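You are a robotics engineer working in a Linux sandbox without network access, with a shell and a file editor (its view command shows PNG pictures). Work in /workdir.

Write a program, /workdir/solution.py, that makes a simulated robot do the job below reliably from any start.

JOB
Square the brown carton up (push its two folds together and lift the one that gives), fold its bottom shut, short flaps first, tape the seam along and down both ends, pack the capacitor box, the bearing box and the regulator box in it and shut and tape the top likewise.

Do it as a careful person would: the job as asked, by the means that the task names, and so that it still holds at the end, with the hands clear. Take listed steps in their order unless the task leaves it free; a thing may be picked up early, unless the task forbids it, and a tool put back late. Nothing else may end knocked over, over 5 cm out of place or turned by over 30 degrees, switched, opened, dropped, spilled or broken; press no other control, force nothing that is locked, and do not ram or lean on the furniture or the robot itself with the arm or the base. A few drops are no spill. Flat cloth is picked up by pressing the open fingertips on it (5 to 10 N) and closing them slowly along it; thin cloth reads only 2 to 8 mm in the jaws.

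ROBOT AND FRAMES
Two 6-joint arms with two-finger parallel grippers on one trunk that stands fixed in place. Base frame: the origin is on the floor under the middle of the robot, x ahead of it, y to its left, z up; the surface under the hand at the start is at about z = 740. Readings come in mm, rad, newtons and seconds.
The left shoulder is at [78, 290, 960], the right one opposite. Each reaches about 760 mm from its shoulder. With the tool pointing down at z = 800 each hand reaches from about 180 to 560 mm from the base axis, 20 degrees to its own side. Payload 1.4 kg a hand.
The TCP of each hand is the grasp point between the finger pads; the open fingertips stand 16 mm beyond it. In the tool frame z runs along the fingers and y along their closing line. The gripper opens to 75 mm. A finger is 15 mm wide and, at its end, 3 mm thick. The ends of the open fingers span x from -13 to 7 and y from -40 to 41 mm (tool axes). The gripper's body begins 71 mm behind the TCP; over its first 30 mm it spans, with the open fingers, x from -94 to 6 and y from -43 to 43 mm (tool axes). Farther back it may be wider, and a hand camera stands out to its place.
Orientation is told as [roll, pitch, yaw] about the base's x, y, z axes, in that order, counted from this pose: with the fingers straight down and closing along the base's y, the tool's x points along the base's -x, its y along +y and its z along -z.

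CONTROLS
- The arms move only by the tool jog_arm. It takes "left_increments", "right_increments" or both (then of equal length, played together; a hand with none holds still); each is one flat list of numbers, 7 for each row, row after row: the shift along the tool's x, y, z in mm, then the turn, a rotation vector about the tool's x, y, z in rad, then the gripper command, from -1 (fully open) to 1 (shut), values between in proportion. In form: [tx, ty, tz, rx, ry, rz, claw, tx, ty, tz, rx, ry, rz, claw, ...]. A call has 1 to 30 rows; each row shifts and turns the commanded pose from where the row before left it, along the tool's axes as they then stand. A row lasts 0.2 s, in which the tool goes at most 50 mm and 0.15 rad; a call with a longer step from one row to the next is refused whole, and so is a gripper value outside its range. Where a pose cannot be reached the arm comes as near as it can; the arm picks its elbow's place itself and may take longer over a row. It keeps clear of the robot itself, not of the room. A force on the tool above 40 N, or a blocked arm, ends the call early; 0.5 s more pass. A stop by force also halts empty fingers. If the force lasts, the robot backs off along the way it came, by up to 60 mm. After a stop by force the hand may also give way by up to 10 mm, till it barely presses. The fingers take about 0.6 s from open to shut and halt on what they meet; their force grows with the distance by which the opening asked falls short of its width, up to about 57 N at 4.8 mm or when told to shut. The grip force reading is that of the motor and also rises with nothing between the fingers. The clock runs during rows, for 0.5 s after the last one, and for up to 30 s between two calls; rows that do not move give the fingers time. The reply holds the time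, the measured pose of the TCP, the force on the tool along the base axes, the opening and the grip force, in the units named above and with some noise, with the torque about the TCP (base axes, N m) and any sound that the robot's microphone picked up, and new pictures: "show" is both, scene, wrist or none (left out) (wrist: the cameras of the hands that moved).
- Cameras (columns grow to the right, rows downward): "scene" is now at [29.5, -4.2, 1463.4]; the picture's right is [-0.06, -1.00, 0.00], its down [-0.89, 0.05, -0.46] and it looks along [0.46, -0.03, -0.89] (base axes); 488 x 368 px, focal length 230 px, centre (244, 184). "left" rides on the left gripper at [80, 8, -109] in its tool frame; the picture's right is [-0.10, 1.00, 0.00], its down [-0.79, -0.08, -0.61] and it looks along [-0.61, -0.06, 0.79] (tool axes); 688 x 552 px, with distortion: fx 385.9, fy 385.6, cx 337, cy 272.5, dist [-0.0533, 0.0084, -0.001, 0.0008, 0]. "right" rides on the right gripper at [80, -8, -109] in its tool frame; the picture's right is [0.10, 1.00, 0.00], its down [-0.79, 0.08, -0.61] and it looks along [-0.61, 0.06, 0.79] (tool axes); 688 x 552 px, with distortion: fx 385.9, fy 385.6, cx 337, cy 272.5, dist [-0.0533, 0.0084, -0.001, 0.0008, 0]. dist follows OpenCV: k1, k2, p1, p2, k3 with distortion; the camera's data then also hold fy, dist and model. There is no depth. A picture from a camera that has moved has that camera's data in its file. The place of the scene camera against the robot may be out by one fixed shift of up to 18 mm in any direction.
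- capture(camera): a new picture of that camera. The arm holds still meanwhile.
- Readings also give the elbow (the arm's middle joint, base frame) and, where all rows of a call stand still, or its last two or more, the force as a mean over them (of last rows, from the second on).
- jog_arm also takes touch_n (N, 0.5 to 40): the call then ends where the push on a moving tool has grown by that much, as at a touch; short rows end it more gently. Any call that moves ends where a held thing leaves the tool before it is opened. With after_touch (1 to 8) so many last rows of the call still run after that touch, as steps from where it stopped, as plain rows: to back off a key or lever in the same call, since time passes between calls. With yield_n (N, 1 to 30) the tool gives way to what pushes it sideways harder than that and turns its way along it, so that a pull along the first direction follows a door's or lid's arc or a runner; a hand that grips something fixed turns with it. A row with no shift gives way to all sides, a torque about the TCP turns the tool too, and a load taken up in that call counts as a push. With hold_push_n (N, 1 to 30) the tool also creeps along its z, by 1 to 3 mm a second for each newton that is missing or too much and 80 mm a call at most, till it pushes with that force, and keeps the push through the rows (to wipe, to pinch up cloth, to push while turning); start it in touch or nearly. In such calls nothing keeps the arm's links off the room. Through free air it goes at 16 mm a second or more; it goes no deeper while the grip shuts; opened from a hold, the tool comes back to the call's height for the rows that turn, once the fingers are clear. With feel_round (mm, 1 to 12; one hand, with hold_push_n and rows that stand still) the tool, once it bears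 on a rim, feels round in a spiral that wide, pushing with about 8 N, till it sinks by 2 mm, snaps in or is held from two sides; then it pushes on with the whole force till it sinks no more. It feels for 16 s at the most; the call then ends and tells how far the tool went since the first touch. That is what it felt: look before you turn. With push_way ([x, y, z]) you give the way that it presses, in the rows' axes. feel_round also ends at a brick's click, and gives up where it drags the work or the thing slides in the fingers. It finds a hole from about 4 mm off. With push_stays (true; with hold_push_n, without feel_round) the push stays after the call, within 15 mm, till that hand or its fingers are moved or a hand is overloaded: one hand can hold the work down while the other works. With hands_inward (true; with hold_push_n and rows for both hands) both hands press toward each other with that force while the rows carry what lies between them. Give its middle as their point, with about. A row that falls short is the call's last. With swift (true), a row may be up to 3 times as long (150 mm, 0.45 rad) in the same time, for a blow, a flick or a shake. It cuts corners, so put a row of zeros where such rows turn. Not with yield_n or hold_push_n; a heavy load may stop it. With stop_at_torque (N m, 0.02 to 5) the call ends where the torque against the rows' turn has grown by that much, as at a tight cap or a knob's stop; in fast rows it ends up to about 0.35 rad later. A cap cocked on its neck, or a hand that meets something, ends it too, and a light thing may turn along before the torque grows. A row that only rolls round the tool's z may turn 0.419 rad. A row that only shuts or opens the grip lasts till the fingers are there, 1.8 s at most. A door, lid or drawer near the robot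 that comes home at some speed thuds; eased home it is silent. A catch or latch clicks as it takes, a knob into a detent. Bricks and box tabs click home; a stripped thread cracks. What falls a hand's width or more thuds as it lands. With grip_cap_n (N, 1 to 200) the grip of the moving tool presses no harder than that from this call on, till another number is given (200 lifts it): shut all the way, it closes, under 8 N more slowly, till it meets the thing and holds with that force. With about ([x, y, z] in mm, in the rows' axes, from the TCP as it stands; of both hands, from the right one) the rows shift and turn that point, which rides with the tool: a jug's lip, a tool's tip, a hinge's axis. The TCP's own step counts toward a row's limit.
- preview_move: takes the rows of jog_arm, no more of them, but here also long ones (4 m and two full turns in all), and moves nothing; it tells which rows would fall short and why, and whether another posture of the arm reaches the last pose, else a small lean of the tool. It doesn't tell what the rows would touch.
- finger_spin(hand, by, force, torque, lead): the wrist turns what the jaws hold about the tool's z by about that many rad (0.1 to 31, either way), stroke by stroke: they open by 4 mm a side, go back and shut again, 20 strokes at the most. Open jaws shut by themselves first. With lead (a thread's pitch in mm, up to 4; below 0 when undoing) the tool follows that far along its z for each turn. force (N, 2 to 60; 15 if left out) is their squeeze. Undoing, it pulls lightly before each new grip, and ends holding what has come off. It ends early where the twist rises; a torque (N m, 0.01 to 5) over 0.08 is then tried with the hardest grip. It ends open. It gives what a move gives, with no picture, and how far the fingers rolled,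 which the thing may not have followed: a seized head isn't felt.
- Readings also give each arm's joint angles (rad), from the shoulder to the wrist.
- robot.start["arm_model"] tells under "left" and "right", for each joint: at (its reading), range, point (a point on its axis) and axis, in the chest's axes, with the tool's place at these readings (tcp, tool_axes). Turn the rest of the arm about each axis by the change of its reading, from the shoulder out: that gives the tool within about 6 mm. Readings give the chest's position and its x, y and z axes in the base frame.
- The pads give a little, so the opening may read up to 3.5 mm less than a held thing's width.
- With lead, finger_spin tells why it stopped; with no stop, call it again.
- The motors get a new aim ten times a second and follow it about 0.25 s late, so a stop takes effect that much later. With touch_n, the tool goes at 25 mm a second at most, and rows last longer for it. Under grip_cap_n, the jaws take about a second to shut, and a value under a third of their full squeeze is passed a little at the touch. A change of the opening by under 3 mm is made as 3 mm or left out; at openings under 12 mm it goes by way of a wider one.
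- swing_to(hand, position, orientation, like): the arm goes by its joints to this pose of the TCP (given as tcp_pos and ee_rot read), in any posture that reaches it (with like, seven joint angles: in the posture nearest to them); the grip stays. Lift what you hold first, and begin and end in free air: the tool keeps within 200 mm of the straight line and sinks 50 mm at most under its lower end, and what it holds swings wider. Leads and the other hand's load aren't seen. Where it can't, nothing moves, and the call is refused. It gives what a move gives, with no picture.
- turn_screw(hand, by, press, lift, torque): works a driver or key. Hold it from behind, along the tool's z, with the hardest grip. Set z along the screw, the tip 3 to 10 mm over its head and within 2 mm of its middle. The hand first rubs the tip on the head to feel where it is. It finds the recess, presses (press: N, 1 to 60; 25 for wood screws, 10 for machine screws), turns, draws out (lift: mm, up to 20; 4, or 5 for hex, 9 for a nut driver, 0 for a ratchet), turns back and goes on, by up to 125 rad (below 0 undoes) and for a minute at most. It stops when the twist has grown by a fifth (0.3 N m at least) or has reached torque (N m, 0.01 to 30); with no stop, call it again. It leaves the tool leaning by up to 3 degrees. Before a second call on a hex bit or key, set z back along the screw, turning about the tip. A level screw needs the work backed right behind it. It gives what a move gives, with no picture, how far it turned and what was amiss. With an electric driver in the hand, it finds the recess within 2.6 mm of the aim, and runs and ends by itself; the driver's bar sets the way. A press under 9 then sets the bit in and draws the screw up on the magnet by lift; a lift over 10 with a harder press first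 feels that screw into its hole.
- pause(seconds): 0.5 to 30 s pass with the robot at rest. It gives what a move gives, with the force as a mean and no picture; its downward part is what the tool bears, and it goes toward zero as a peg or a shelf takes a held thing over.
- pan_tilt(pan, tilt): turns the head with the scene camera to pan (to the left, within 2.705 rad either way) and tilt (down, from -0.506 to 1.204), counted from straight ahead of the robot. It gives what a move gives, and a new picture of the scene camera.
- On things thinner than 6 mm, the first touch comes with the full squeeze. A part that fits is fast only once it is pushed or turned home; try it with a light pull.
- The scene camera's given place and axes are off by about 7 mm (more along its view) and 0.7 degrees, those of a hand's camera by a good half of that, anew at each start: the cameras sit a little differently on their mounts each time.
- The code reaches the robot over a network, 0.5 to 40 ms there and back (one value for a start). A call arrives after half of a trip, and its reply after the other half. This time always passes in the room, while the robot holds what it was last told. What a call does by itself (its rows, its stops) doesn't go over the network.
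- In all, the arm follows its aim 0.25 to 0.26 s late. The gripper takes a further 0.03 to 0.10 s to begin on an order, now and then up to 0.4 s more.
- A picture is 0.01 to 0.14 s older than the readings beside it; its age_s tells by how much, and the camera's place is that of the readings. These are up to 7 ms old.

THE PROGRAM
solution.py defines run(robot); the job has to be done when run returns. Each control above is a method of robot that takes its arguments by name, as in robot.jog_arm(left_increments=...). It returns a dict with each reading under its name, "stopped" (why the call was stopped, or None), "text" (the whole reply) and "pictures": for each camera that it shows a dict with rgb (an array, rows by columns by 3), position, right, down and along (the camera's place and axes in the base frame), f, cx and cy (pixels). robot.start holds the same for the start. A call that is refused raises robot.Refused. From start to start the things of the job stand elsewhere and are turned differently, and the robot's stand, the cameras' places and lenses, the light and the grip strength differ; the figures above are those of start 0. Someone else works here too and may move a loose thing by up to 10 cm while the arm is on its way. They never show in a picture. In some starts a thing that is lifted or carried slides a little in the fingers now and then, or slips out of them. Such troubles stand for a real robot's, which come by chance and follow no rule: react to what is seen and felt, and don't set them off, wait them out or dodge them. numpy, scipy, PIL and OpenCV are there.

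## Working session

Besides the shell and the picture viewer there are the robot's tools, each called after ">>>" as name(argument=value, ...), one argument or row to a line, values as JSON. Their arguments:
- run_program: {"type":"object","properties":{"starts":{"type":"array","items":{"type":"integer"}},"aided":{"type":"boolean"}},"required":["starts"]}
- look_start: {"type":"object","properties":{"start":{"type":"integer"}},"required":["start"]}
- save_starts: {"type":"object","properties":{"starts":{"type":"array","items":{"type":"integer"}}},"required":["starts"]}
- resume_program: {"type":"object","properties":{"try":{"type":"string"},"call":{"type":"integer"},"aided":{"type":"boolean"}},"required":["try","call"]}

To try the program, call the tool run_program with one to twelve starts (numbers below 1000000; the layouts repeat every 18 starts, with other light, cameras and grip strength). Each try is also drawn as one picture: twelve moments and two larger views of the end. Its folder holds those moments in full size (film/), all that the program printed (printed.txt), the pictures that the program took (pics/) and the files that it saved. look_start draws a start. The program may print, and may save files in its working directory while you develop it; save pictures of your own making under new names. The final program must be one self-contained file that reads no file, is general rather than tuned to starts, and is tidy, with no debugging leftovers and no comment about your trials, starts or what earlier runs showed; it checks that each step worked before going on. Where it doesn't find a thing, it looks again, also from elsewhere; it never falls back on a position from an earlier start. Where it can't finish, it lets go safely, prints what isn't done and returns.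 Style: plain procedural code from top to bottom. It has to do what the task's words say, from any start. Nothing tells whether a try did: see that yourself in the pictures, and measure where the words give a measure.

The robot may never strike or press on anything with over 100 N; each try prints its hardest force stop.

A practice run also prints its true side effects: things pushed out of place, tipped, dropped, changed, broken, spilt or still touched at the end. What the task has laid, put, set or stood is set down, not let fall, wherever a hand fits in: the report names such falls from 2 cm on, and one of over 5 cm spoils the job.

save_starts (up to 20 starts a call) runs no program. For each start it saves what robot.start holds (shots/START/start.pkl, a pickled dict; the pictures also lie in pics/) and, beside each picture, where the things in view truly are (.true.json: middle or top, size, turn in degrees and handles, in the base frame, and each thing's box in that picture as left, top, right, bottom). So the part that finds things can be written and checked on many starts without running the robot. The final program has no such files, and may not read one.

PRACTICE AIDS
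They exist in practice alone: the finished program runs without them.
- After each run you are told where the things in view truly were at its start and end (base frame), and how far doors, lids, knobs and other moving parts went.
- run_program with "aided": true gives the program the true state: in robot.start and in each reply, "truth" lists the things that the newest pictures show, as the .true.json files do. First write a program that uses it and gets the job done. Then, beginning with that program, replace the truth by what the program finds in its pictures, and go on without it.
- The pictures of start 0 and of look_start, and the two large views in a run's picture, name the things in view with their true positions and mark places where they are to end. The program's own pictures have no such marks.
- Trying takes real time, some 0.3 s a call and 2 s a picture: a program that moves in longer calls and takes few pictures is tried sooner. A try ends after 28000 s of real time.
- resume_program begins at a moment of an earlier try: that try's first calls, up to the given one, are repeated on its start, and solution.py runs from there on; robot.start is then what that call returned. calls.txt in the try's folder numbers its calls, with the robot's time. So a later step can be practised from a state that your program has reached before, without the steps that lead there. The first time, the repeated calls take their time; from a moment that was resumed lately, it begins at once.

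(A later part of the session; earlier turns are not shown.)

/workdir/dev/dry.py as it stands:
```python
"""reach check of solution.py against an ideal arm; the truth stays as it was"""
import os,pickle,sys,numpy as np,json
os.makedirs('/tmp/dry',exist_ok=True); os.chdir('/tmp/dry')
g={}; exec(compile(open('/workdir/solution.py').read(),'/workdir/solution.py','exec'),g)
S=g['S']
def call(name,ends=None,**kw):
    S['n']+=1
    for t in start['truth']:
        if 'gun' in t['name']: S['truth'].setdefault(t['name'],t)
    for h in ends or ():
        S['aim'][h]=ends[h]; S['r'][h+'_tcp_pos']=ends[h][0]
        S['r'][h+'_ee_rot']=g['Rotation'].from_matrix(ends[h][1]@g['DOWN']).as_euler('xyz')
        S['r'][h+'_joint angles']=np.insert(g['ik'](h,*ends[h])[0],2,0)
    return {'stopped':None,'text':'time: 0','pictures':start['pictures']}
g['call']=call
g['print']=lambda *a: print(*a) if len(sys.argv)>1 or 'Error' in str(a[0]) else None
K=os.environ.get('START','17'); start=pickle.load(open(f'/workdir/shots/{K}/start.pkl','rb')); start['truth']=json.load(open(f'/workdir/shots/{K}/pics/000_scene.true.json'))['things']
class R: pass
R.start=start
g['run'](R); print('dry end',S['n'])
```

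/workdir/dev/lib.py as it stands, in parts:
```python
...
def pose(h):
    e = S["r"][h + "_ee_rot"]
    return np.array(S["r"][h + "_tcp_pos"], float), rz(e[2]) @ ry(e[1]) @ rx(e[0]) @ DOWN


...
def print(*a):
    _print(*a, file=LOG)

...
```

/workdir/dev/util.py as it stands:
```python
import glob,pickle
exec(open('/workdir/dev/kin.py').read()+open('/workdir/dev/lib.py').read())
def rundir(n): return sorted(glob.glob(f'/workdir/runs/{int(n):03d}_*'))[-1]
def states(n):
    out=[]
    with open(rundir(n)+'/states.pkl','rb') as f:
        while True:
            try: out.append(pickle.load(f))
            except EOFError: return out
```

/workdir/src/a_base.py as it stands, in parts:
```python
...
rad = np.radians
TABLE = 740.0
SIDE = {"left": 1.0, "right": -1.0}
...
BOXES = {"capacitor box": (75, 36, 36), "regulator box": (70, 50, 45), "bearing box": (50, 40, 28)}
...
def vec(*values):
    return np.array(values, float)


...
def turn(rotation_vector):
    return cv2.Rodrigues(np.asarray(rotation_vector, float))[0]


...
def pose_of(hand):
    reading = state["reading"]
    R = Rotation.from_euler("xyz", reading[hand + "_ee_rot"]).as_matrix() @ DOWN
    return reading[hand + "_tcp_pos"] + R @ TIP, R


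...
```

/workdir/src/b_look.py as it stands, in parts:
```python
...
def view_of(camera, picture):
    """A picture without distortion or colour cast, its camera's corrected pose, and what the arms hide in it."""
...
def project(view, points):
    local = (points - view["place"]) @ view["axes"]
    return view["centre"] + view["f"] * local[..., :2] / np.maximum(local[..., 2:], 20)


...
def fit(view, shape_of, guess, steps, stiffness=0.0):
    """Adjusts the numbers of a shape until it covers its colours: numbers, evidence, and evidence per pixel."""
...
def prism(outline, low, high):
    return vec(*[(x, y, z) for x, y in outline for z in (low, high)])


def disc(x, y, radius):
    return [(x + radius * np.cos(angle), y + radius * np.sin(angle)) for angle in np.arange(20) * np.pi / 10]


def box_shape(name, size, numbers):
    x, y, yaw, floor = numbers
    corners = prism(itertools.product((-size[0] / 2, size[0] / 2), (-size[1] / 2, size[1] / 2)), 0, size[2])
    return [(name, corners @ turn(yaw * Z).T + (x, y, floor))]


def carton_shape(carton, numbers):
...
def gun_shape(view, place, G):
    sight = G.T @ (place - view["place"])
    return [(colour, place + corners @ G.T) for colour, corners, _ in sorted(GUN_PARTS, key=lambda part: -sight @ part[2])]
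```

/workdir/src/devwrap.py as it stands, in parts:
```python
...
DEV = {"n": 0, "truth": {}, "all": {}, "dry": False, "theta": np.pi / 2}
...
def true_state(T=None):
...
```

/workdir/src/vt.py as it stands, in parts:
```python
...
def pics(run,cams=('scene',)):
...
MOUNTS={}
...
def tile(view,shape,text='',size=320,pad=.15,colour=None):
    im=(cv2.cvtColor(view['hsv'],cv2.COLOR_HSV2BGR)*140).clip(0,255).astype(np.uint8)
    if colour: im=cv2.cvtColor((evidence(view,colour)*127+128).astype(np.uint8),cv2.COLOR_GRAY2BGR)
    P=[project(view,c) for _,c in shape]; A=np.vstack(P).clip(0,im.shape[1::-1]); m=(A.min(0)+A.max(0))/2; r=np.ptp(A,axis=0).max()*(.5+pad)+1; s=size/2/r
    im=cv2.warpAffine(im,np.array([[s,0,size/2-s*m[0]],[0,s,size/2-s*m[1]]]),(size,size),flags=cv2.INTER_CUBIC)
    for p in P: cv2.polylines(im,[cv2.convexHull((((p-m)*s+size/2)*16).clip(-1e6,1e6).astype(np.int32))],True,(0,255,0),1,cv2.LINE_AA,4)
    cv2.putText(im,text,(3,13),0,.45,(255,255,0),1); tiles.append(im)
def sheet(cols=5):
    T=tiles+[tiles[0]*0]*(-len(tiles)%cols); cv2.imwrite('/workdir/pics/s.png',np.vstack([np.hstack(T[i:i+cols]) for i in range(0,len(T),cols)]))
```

```bash
cd /workdir; cat src/dry.py src/util.py l src/tr src/rel; ls dev; cat dev/sheet.py; ls runs | tail -12; ls /tmp/*.py | tail -30
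```

```text
"""kinematic dry run of solution.py: reach margins, gaps between arms, to the pole, table, leaflet and the carton"""
import os,pickle,sys,json,numpy as np
os.makedirs('/tmp/dry',exist_ok=True); os.chdir('/tmp/dry')
exec(compile(open('/workdir/solution.py').read(),'/workdir/solution.py','exec'))
if 'def true_state' in open('/workdir/solution.py').read():
    _old={f.__name__ for f in STEPS}; exec(open('/workdir/src/b_truth.py').read()); STEPS=tuple(globals().get(f.__name__,f) for f in STEPS)
DEV['dry']=True
K=os.environ.get('START','17'); start=pickle.load(open(f'/workdir/shots/{K}/start.pkl','rb')); start['truth']=json.load(open(f'/workdir/shots/{K}/pics/000_scene.true.json'))['things']
DEV['all']['red tape gun']={'centre':[450,-600,769],'yaw':8}
worst={}; clock={}
def low(k,v,info=''):
    w=worst.setdefault(DEV['step']+'/'+state.get('carton',{}).get('stance','')[:3],{})
    if v<w.get(k,(1e9,))[0]: w[k]=(v,DEV['n']+1,info)
def require(c,m): pass
_gap=gap_of
class Any(float):
    def __sub__(s,o): return 0.
def gap_of(h): return Any(45.)
class R:
    start=start; t=0
    def jog_arm(s,**kw):
        P={h:state['aim'][h] for h in SIDE}; out={}
        rows={h:np.reshape(kw[h+'_increments'],(-1,7)) for h in SIDE if h+'_increments' in kw}
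        n=len(next(iter(rows.values()))); s.t+=.2*n+.5; clock[DEV['step']]=clock.get(DEV['step'],0)+.2*n+.5
        for i in range(n):
            A={}
            for h in SIDE:
                if h in rows:
                    r=rows[h][i]; assert np.linalg.norm(r[:3])<=50 and np.linalg.norm(r[3:6])<=.15 and abs(r[6])<=1,r
                    p,Q=P[h]; Q2=Q@turn(r[3:6]); P[h]=(p-Q@TIP+Q@r[:3]+Q2@TIP,Q2)
                q,m=solve_arm(h,P[h]); low('reach',m*100,h+str(q.round(1))); A[h]=a=arm_spheres(h,q,state['opening'][h])
                low('pole',20+min(clearance(a[10:],vec(0,0,870),0,(316,820,23)),clearance(a[10:],vec(0,0,870),0,(70,70,600))),h)
                b=a[:-72]; low('table',(b[:,2]-b[:,3]-740).min(),h)
                d=(573+(a[:,2]-740)*.364-a[:,0])*.94-a[:,3]; d=np.maximum(np.maximum(d,a[:,2]-a[:,3]-1005),a[:,1]-a[:,3]-120)
                if K=='17': low('leaf',d.min(),h)
                c=state.get('carton',{})
                if h=='right' and 'gun in hand' in state:
                    G=P[h][1]@GUN_GRASP[1].T; o=P[h][0]-G@GUN_GRASP[0]
                    g=np.array([(33+30*np.cos(t),7.5+30*np.sin(t),z,25) for t in np.arange(8)*np.pi/4 for z in(-8,8)]+[(x,y,z,12) for x,y in((141.5,-50.5),(125,-24),(105,-35)) for z in(-18,18)]+[(x,-17,0,16) for x in(-140,-110,-80)])
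                    g=np.c_[o+g[:,:3]@G.T,g[:,3]]
                    d=(573+(g[:,2]-740)*.364-g[:,0])*.94-g[:,3]; d=np.maximum(np.maximum(d,g[:,2]-g[:,3]-1005),-400-g[:,1]-g[:,3]); low('leaf',d.min(),'gun')
                    if DEV['step'] in('take_gun','rest_gun','return_gun','leave_tape','crease_far_flap'):
                        low('guncarton',clearance(np.r_[g,a],c['at'],c['yaw'],(227,157,rim_height()-740+77*np.cos(rad(min(c['flaps'].values()))))),h)
                if c.get('stance') in('inverted','upright') and os.environ.get('CARTON'):
                    low('carton',clearance(b,c['at'],c['yaw'],(227,157,rim_height()-740+77*np.cos(rad(min(c['flaps'].values()))))),h)
            a,b=A['left'],A['right']; d=np.linalg.norm(a[:,None,:3]-b[None,:,:3],axis=2)-a[:,None,3]-b[None,:,3]
            low('arms',d.min(),str(tuple(map(int,np.unravel_index(d.argmin(),d.shape)))))
        for h in SIDE:
            out[h+'_tcp_pos']=P[h][0]-P[h][1]@TIP; out[h+'_ee_rot']=Rotation.from_matrix(P[h][1]@DOWN).as_euler('xyz')
        return dict(out,stopped=None,text='time: 0\nheard: rip',time=s.t)
    def capture(s,**kw): return dict(stopped=None,text='',pictures=start['pictures'])
    pan_tilt=pause=capture
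r=R(); run(r)
lim=dict(guncarton=35,reach=5,pole=35,table=12,leaf=25,arms=35,carton=10)
for k,w in worst.items():
    bad={a:(round(v[0]),)+v[1:] for a,v in w.items() if v[0]<lim[a]}
    if bad: print(k,bad)
print('dry end',DEV['n'],'calls',round(r.t),'s', {k:round(v) for k,v in clock.items()} if len(sys.argv)>1 else '')
import glob,pickle,sys,os
for _f in ('a_base.py',os.environ.get('LOOK','b_truth.py'),'c_job.py','devwrap.py'): exec(compile(open('/workdir/src/'+_f).read(),'/workdir/src/'+_f,'exec'))
def rundir(n):
    a=str(n).split("."); return sorted(glob.glob(f"/workdir/runs/{int(a[0]):03d}_start"+(a[1] if len(a)>1 else "*")))[-1]
def states(n):
    with open(rundir(n)+'/states.pkl','rb') as f:
        while True:
            try: k,kind,s,d,extra=pickle.load(f)
            except EOFError: return
            state.update(s); DEV.update(d); yield k,kind,extra
#!/bin/bash
# l [run[_startK]] : prints logs
n=${1:-$(ls /workdir/runs | tail -1 | cut -c1-3)}; n=${n/./_start}; [[ $n == *start* ]] || n="${n}_*"
for d in /workdir/runs/$n; do echo "#### $(basename $d)"; cat $d/log.txt; done
#!/usr/bin/env python3
exec(open('/workdir/src/util.py').read())
a,b=map(int,sys.argv[2].split('-'))
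for k,kind,extra in states(sys.argv[1]):
    if a<=k<=b and kind=='jog_arm':
        out=[]
        for h in ({'l':'left','r':'right'}[c] for c in sys.argv[3]):
            p=pose_of(h)[0]; t=true_state(); rel=turn(-t['yaw']*Z)@(p-t['at']) if t else p
            out+=[h[0],p.round(),'rel',rel.round(),'F',np.round(state['reading'][h+'_ft_force']),'g',gap_of(h)]
        note(*out)
#!/usr/bin/env python3
exec(open('/workdir/src/util.py').read())
a,b=map(int,sys.argv[2].split('-'))
for k,kind,extra in states(sys.argv[1]):
    if a<=k<=b and kind=='jog_arm':
        c,C,th=true_carton()
        print(k,*[x for h in SIDE for x in (h[0],pose_of(h)[0].round(),'rel',(C.T@(pose_of(h)[0]-c)).round(),'F',np.round(state['reading'][h+'_ft_force']))],c.round(),'w=%.0f'%np.degrees(th))
coll.py
dry.py
e1.py
e10.py
e11.py
e12.py
e13.py
e14.py
e15.py
e16.py
e17.py
e18.py
e19.py
e2.py
e20.py
e21.py
e22.py
e23.py
e24.py
e25.py
e3.py
e4.py
e5.py
e6.py
e7.py
e8.py
e9.py
kin.py
lib.py
lib0.py
mk
s1.py
s2.py
s3.py
sheet.py
steps.py
t1.py
util.py
import sys,glob,os,cv2,numpy as np
# usage: sheet.py RUN pattern [cols] [scale] ; scene pictures are cropped
a=sys.argv[1].split("."); run=sorted(glob.glob(f"/workdir/runs/{int(a[0]):03d}_start"+(a[1] if len(a)>1 else "*")))[-1]
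pats=sys.argv[2].split(',')
fs=[]
for p in pats:
    if p.isdigit(): fs+=sorted(glob.glob(f'{run}/c{int(p):04d}_*.*g'))
    elif '-' in p and p.replace('-','').isdigit():
        a,b=map(int,p.split('-')); fs+=[f for f in sorted(glob.glob(f'{run}/c[0-9]*_*.*g')) if a<=int(os.path.basename(f)[1:5])<=b]
    else: fs+=sorted(glob.glob(f'{run}/{p}'))
cols=int(sys.argv[3]) if len(sys.argv)>3 else 3
w=int(sys.argv[4]) if len(sys.argv)>4 else 460
h=w*4//5
rows=-(-len(fs)//cols)
W=np.zeros((rows*h,cols*w,3),np.uint8)
for i,f in enumerate(fs):
    im=cv2.imread(f)
    if im.shape[1]==488:
        if not os.environ.get('FULL'): im=im[40:280,120:420]
    elif im.shape[1]==688: im=im[::-1,::-1]
    im=cv2.resize(im,(w,h),interpolation=cv2.INTER_CUBIC if im.shape[1]<w else cv2.INTER_AREA)
    cv2.putText(im,os.path.basename(f)[:-4],(4,14),0,.5,(0,255,255),1)
    W[i//cols*h:i//cols*h+h,i%cols*w:i%cols*w+w]=im
cv2.imwrite('/workdir/pics/s.png',W)
068_start0
069_start0
070_start0
071_start0
072_start20
072_start21
072_start23
072_start25
072_start26
072_start29
072_start32
072_start35
/tmp/col.py
/tmp/g.py
/tmp/opt.py
/tmp/s.py
/tmp/v1.py
/tmp/x.py
```

```bash
cd /workdir/src; cat /tmp/v1.py; cat /tmp/x.py; sed -i 's/<72:/<73:/' vt.py; python3 - <<'E'
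import cv2,numpy as np
rows=[]
for s in (20,23,26):
    rows.append(np.hstack([cv2.imread(f'/workdir/runs/072_start{s}/c{k:04d}_scene.png') for k in (3,5,7)]))
cv2.imwrite('/workdir/pics/s.png',np.vstack(rows))
E
```

```text
exec(open('/workdir/src/vt.py').read())
for run in('63.0','63.8','63.16','62.3','59.17'):
    k,c,p=next(pics(run)); t0=time.time(); v=view_of(c,p); out=[]
    for n,size in BOXES.items():
        t=DEV['all'][n]; f=lambda u:box_shape(n,size,(*u,TABLE))
        _,u,s=best_fit(v,[(0,f,(*pl[:2],y)) for pl in patches(v,n,TABLE+size[2]/2,400) for y in rad(np.arange(0,180,20))],(6,6,.2))
        out+=[n[:3],(u[:2]-t['centre'][:2]).round(),round(np.degrees(wrapped(u[2]-rad(t['yaw']),np.pi))),round(s,2)]
        if run=='63.8': tile(v,f(u),n,pad=.4)
    T=true_state(DEV['all']); C=dict(stance='flat',floor=False,flaps=dict.fromkeys(("near","far","left","right"),0.)); f=lambda u:carton_shape(C,(*u,rad(2)))
    _,u,s=best_fit(v,[(0,f,(*(pl-75*turn(y*Z)@X)[:2],y)) for pl in patches(v,'card',TABLE,20000) for y in rad(np.arange(-170,0,15))],(15,15,.1))
    out+=['flat',(u[:2]-T['at'][:2]).round(),np.degrees(u[2]-T['yaw']).round(1),round(s,2)]
    if run=='63.8': tile(v,f(u))
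    t=DEV['all'].get('red tape gun'); f=lambda u:gun_shape(v,vec(u[0],u[1],769),turn(u[2]*Z))
    _,u,s=best_fit(v,[(0,f,(*(pl-turn(y*Z)@(38,3,0))[:2],y)) for pl in patches(v,'tape',TABLE+30,2000) for y in rad(np.arange(-180,180,12))],(8,8,.1))
    if t: out+=['gun',(u[:2]-t['centre'][:2]).round(),np.degrees(u[2]-rad(t['yaw'])).round(1),round(s,2)]
    if run=='63.8': tile(v,f(u))
    print(run,*out,'%.1fs'%(time.time()-t0))
for k,c,p in pics('63.0',('right','scene')):
    v=view_of(c,p)
    if k in(146,154,348,192,213):
        t=DEV['all']['red tape gun']; c0,G=(vec(*t['centre']),turn(rad(t['yaw'])*Z)) if c=='right' else true_gun()
        f=lambda u:gun_shape(v,c0+u[:3],turn(u[3:])@G); u,_,s=fit(v,f,np.zeros(6),(12,12,12,.06,.06,.06),.002); print(k,u[:3].round(),np.degrees(u[3:]).round(),round(s,2)); tile(v,f(u),str(k),pad=.05)
sheet()
def calib():
    head = picture("scene")["position"]
    for station in (((470, 190, -50), (470, -400, 30)), ((400, 20, -75), (400, -110, 70))):
        poses = {}
        for hand, (x, y, azimuth) in zip(SIDE, station):
            tip, pointing = vec(x, y, 870), blend(blend(X, Y, azimuth), -Z, 10)
            poses[hand] = tip, axes(pointing, SIDE[hand] * np.cross(tip - head, pointing))
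            log(hand, solve_arm(hand, poses[hand]))
        move({hand: route(hand, pose) for hand, pose in poses.items()}, opening=0)
        picture("scene")
    picture("left"); picture("right")
    step_aside("left", "right")
    picture("left"); picture("right")
STEPS = (survey, calib)
```

View /workdir/pics/s.png

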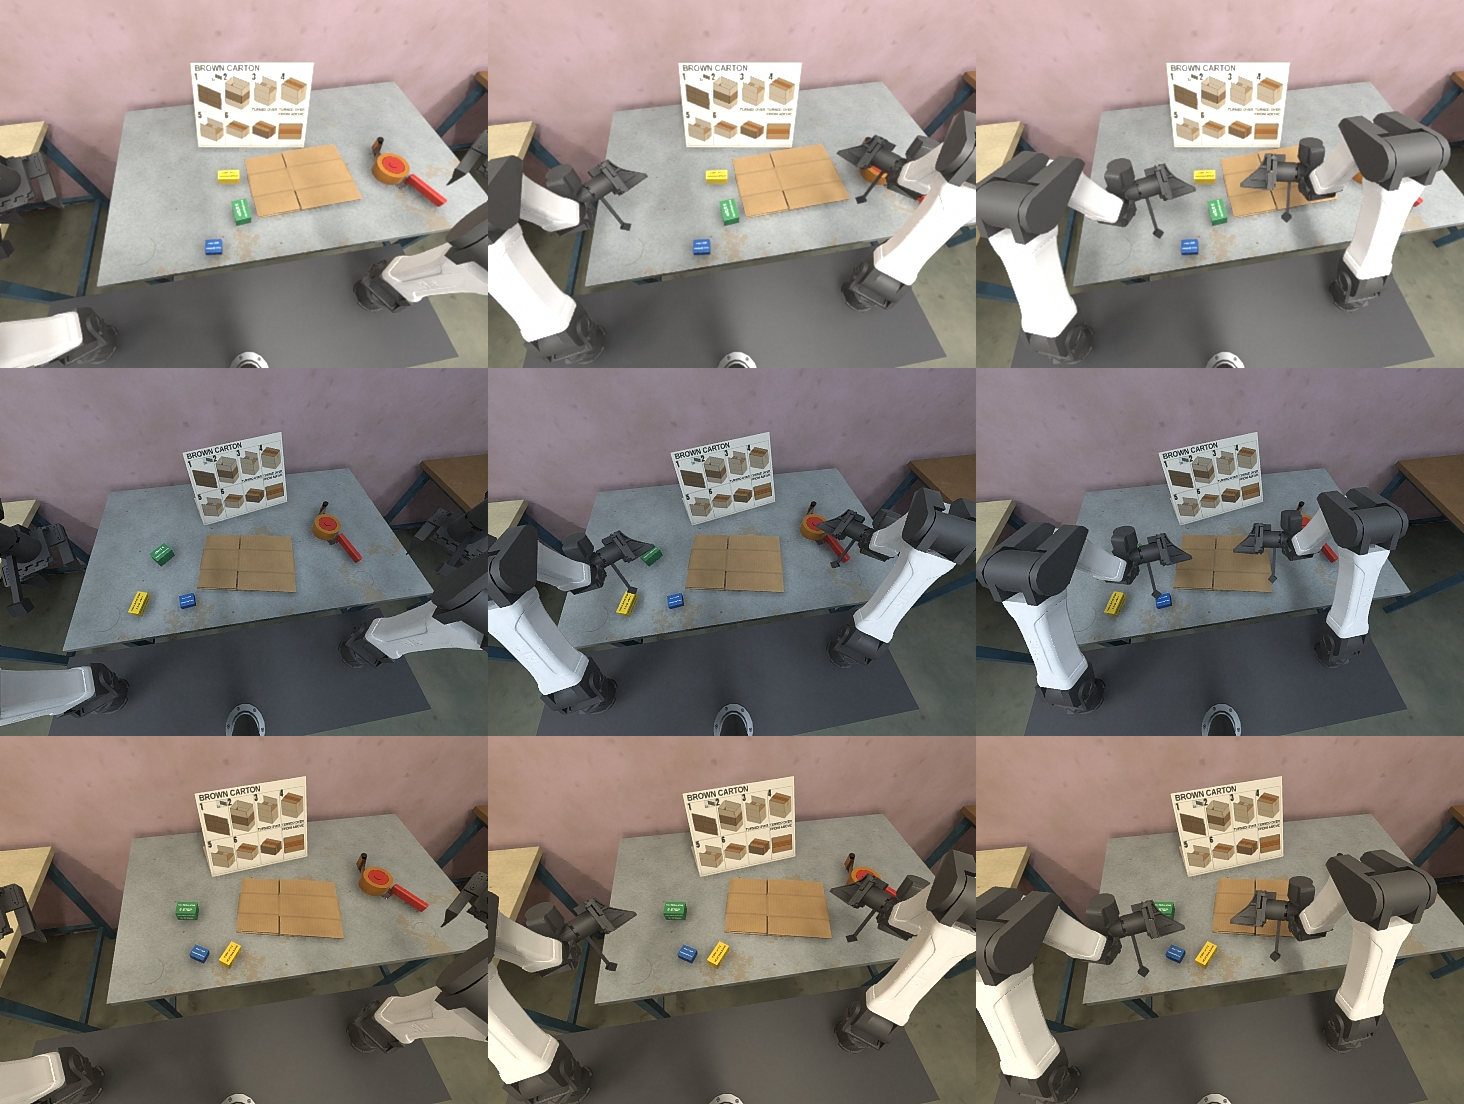

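```bash
cd /workdir/src; cat > /tmp/v2.py <<'E'
exec(open('/workdir/src/vt.py').read())
FING=[vec(*itertools.product((-13,7),(-3,3),[0]),*itertools.product((-70,-8),(-30,30),[-72])), vec(*itertools.product((-90,0),(-42,42),(-88,-105))), prism(disc(-44,0,29),-180,-105)]
def fshape(pose,u):
    return [("gripper",pose[0]+c@(pose[1]@turn(u[2]*X)).T+pose[1]@(0,u[0],u[1])) for c in FING]
for s in (20,23,26,29):
    for k,c,p in pics(f'72.{s}'):
        v=view_of(c,p)
        if k in(5,7):
            for h in SIDE:
                f=partial(fshape,pose_of(h)); u,_,sh=fit(v,f,np.zeros(3),(8,8,.05),.002)
                print(s,k,h,u[:2].round(1),np.degrees(u[2]).round(1),round(sh,2)); tile(v,f(u),f'{s} {k} {h}',size=360)
sheet(4)
E
python3 /tmp/v2.py
```

```text
20 5 left [-24.6   1.1] -7.6 0.79
20 5 right [17.2 -5.5] 8.4 0.58
20 7 left [-34.9  -1.1] -10.8 0.73
20 7 right [ 33.2 -21.2] 10.9 0.5
23 5 left [-30.8 -13.1] -11.0 0.7
23 5 right [ 3.6 12. ] 8.7 0.76
23 7 left [-41.5 -18.9] -11.7 0.67
23 7 right [18.6 -9.8] 1.7 0.48
26 5 left [-37.5 -27.8] -13.0 0.76
26 5 right [1.4 9.9] 4.3 0.84
26 7 left [-41.1 -28. ] -12.8 0.75
26 7 right [21.9  3.4] 7.9 0.63
29 5 left [-20.8  -1.7] -7.5 0.75
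29 5 right [10.2 -8.6] 7.6 0.6
29 7 left [-41.  -10.6] -12.7 0.73
29 7 right [ 36.3 -21.4] 12.0 0.62
```

View /workdir/pics/s.png

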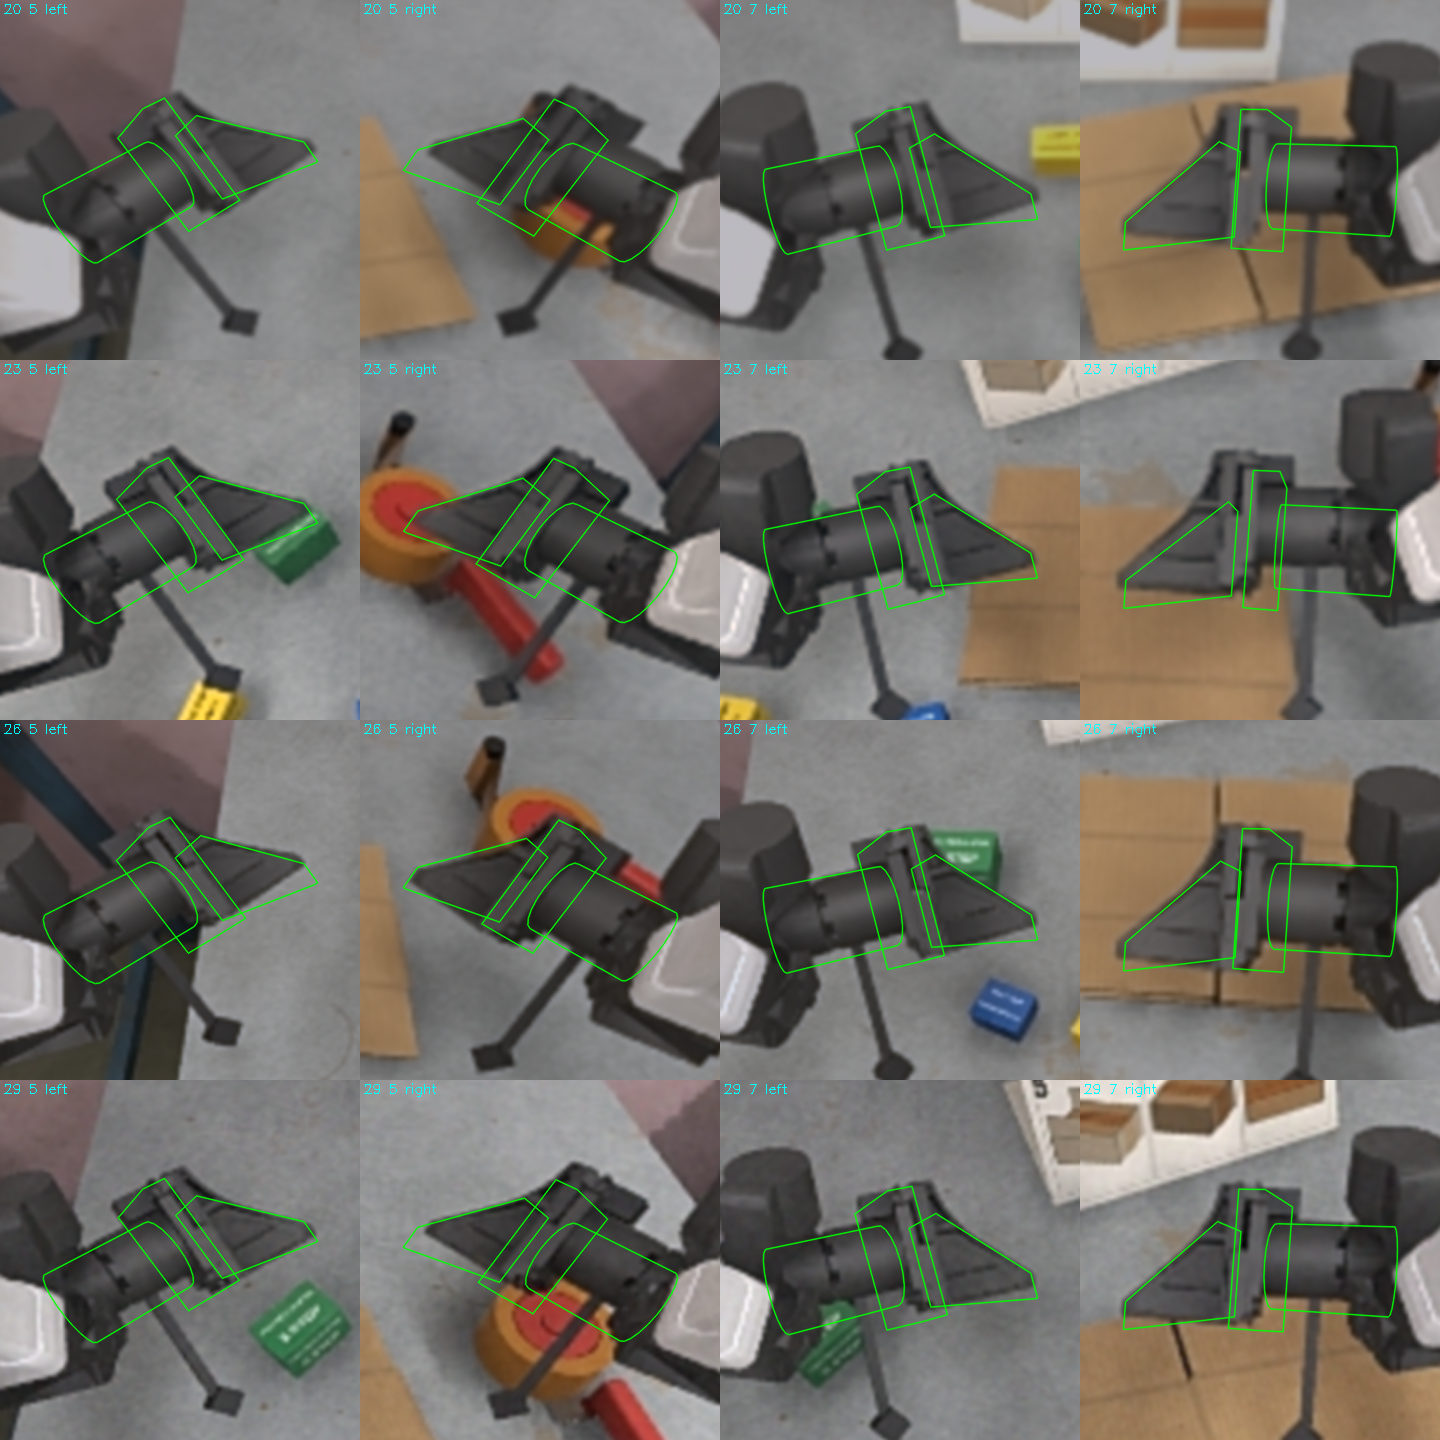

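```bash
cd /workdir/src; cat > /tmp/v2.py <<'E'
exec(open('/workdir/src/vt.py').read())
FING=[vec(*itertools.product((-8,7),(-3,3),[0]),*itertools.product((-74,0),(-26,26),[-80])), vec(*itertools.product((-94,6),(-26,26),(-82,-100))), prism(disc(-44,0,27),-170,-100)]
def fshape(pose,u):
    return [("gripper",pose[0]+c@(pose[1]@turn(u[2]*Y)).T+pose[1]@(u[0],0,u[1])) for c in FING]
def objs(v):
    out=[]
    for n,size in BOXES.items():
        t=DEV['all'][n]; f=lambda u:box_shape(n,size,(*u,TABLE))
        u,_,s=fit(v,f,(*t['centre'][:2],rad(t['yaw'])),(8,8,.2))
        out+=[(u[:2]-t['centre'][:2])]
    T=true_state(DEV['all']); C=dict(stance='flat',floor=False,flaps=dict.fromkeys(("near","far","left","right"),0.)); f=lambda u:carton_shape(C,(*u,rad(2)))
    u,_,s=fit(v,f,(*T['at'][:2],T['yaw']),(10,10,.05)); out+=[u[:2]-T['at'][:2]]
    t=DEV['all'].get('red tape gun'); f=lambda u:gun_shape(v,vec(u[0],u[1],769),turn(u[2]*Z))
    u,_,s=fit(v,f,(*t['centre'][:2],rad(t['yaw'])),(10,10,.05)); out+=[u[:2]-t['centre'][:2]]
    return np.array(out)
ALL=[];RAW=[]
for s in (20,21,23,25,26,29,32,35):
    obs=[]; MOUNTS.clear()
    for k,c,p in pics(f'72.{s}'):
        v=view_of(c,p)
        if k==3: v0=v
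        if k in(5,7):
            for h in SIDE:
                pose=pose_of(h); f=partial(fshape,pose); u,_,sh=fit(v,f,np.zeros(3),(8,8,.05),.002)
                obs.append((pose[0],project(v,pose[0]+pose[1]@(u[0],0,u[1])),sh,np.degrees(u[2])))
                if len(tiles)<16: tile(v,f(u),f'{s} {k} {h}',size=300)
    def mounted(m): return dict(v0,place=v0['place']+v0['axes']@m[:3],axes=v0['axes']@turn(m[3:]))
    res=lambda m:np.r_[np.concatenate([(project(mounted(m),t)-px)/2.5 for t,px,*_ in obs]),m/(9,9,11,.008,.008,.008)]
    m=least_squares(res,np.zeros(6),x_scale=(9,9,11,.008,.008,.008),loss='soft_l1').x
    a,b=objs(v0),objs(mounted(m)); ALL.append(b); RAW.append(a)
    print(s,m[:3],np.degrees(m[3:]),'res px',res(m)[:8]*2.5,[round(o[2],2) for o in obs],np.array([o[3] for o in obs]));print('    raw',*a.round(),' cal',*b.round())
ALL=np.array(ALL);RAW=np.array(RAW);print(ALL.mean(0).ravel(),ALL.std(0).ravel());print(RAW.mean(0).ravel(),RAW.std(0).ravel())
sheet(4)
E
python3 /tmp/v2.py
```

```text
20 [-6.7  8.  18.6] [-0.2 -0.1  0. ] res px [  3.8  -2.2  -0.1  -1.3  -0.1   3.1 -11.9   1.6] [0.81, 0.9, 0.81, 0.61] [ 2.7  1.4 -2.3 -1. ]
    raw [18. -9.] [ 16. -10.] [15. -9.] [ 18. -11.] [ 29. -16.]  cal [ 6. -1.] [10. -1.] [10. -3.] [10.  3.] [19. 10.]
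21 [11.1 -3.6 66.7] [0.1 0.5 0.1] res px [  3.8  -1.    0.5  -0.4   0.9  -0.9 -20.1   2.3] [0.91, 0.98, 0.87, 0.58] [ 5.   0.  -1.2 -0.3]
    raw [-0.  6.] [-4. 10.] [-3.  1.] [1. 0.] [16. -9.]  cal [  6. -19.] [  3. -31.] [ 15. -15.] [10. -5.] [18. 12.]
23 [4.1 5.7 5.8] [-0.2  0.1  0.2] res px [  0.4  -1.3   0.4   0.7   4.1  -0.1 -11.7   1.5] [0.87, 0.92, 0.8, 0.63] [1.8 1.7 0.6 2.3]
    raw [8. 6.] [13.  4.] [7. 1.] [ 8. -3.] [17. -7.]  cal [ 1. -3.] [ 4. -4.] [ 0. -5.] [-1. -7.] [ 5. -7.]
25 [15.5 -2.4 -0.5] [0.1 0.5 0.3] res px [  0.1  -1.7   1.5   0.2   3.9  -0.8 -13.6   2.4] [0.81, 0.94, 0.76, 0.56] [-1.2  1.6 -0.3 -0.1]
    raw [-1. 15.] [-3. 16.] [ 2. 15.] [ 5. 19.] [14. 27.]  cal [ 1. -8.] [-0. -7.] [ 3. -6.] [ 2. -4.] [11.  0.]
26 [ 8.5  3.9 29.3] [-0.1  0.5  0.2] res px [10.1 -3.3  0.5 -0.8  0.3  1.3 -9.7  2.7] [0.9, 0.96, 0.89, 0.66] [-0.4 -1.1 -0.8 -1.3]
    raw [14. 13.] [17. 15.] [14. 14.] [12. 12.] [19. 10.]  cal [12. -4.] [ 6. -7.] [11. -6.] [6. 4.] [ 7. 14.]
29 [-5.2  5.1 24.5] [-0.1 -0.2 -0.1] res px [ 0.1 -1.1 -1.1 -0.9  9.3  1.7 -4.2  0.9] [0.82, 0.93, 0.8, 0.73] [1.1 0.9 0.6 0.4]
    raw [ 4. -4.] [ 8. -3.] [ 9. -5.] [  4. -11.] [ 13. -20.]  cal [ 6. -1.] [ 2. -4.] [ 1. -1.] [5. 2.] [10.  7.]
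32 [11.4  6.   1. ] [-0.2  0.4  0.7] res px [ 0.1 -1.8  1.5  1.6  2.8 -0.8 -8.3  2.1] [0.87, 0.95, 0.84, 0.59] [ 2.3  0.5 -0.3 -0.9]
    raw [12. 16.] [18. 18.] [11. 17.] [16. 11.] [32.  6.]  cal [3. 0.] [ 5. -1.] [ 2. -1.] [ 3. -2.] [11. -4.]
35 [ 5.6 -2.6 30.2] [0.1 0.2 0.4] res px [  0.5  -2.2  -0.    0.4  13.8  -1.2 -18.6   3.9] [0.8, 0.96, 0.76, 0.54] [-0.2  0.5  0.1 -1.7]
    raw [-1.  5.] [-1.  7.] [-4.  6.] [18.  1.] [12.  0.]  cal [  8. -11.] [  5. -11.] [  5. -14.] [ 32. -10.] [17.  7.]
[ 5.2 -5.8  4.2 -8.3  6.  -6.4  8.3 -2.4 12.3  4.8] [3.3 6.1 2.9 9.1 5.3 5.1 9.7 4.7 5.  7.4]
[ 6.8  6.   8.   7.1  6.2  5.1 10.1  2.2 18.8 -1.3] [ 6.9  8.1  8.7  9.1  6.7  9.1  6.4 10.3  7.  14.4]
```

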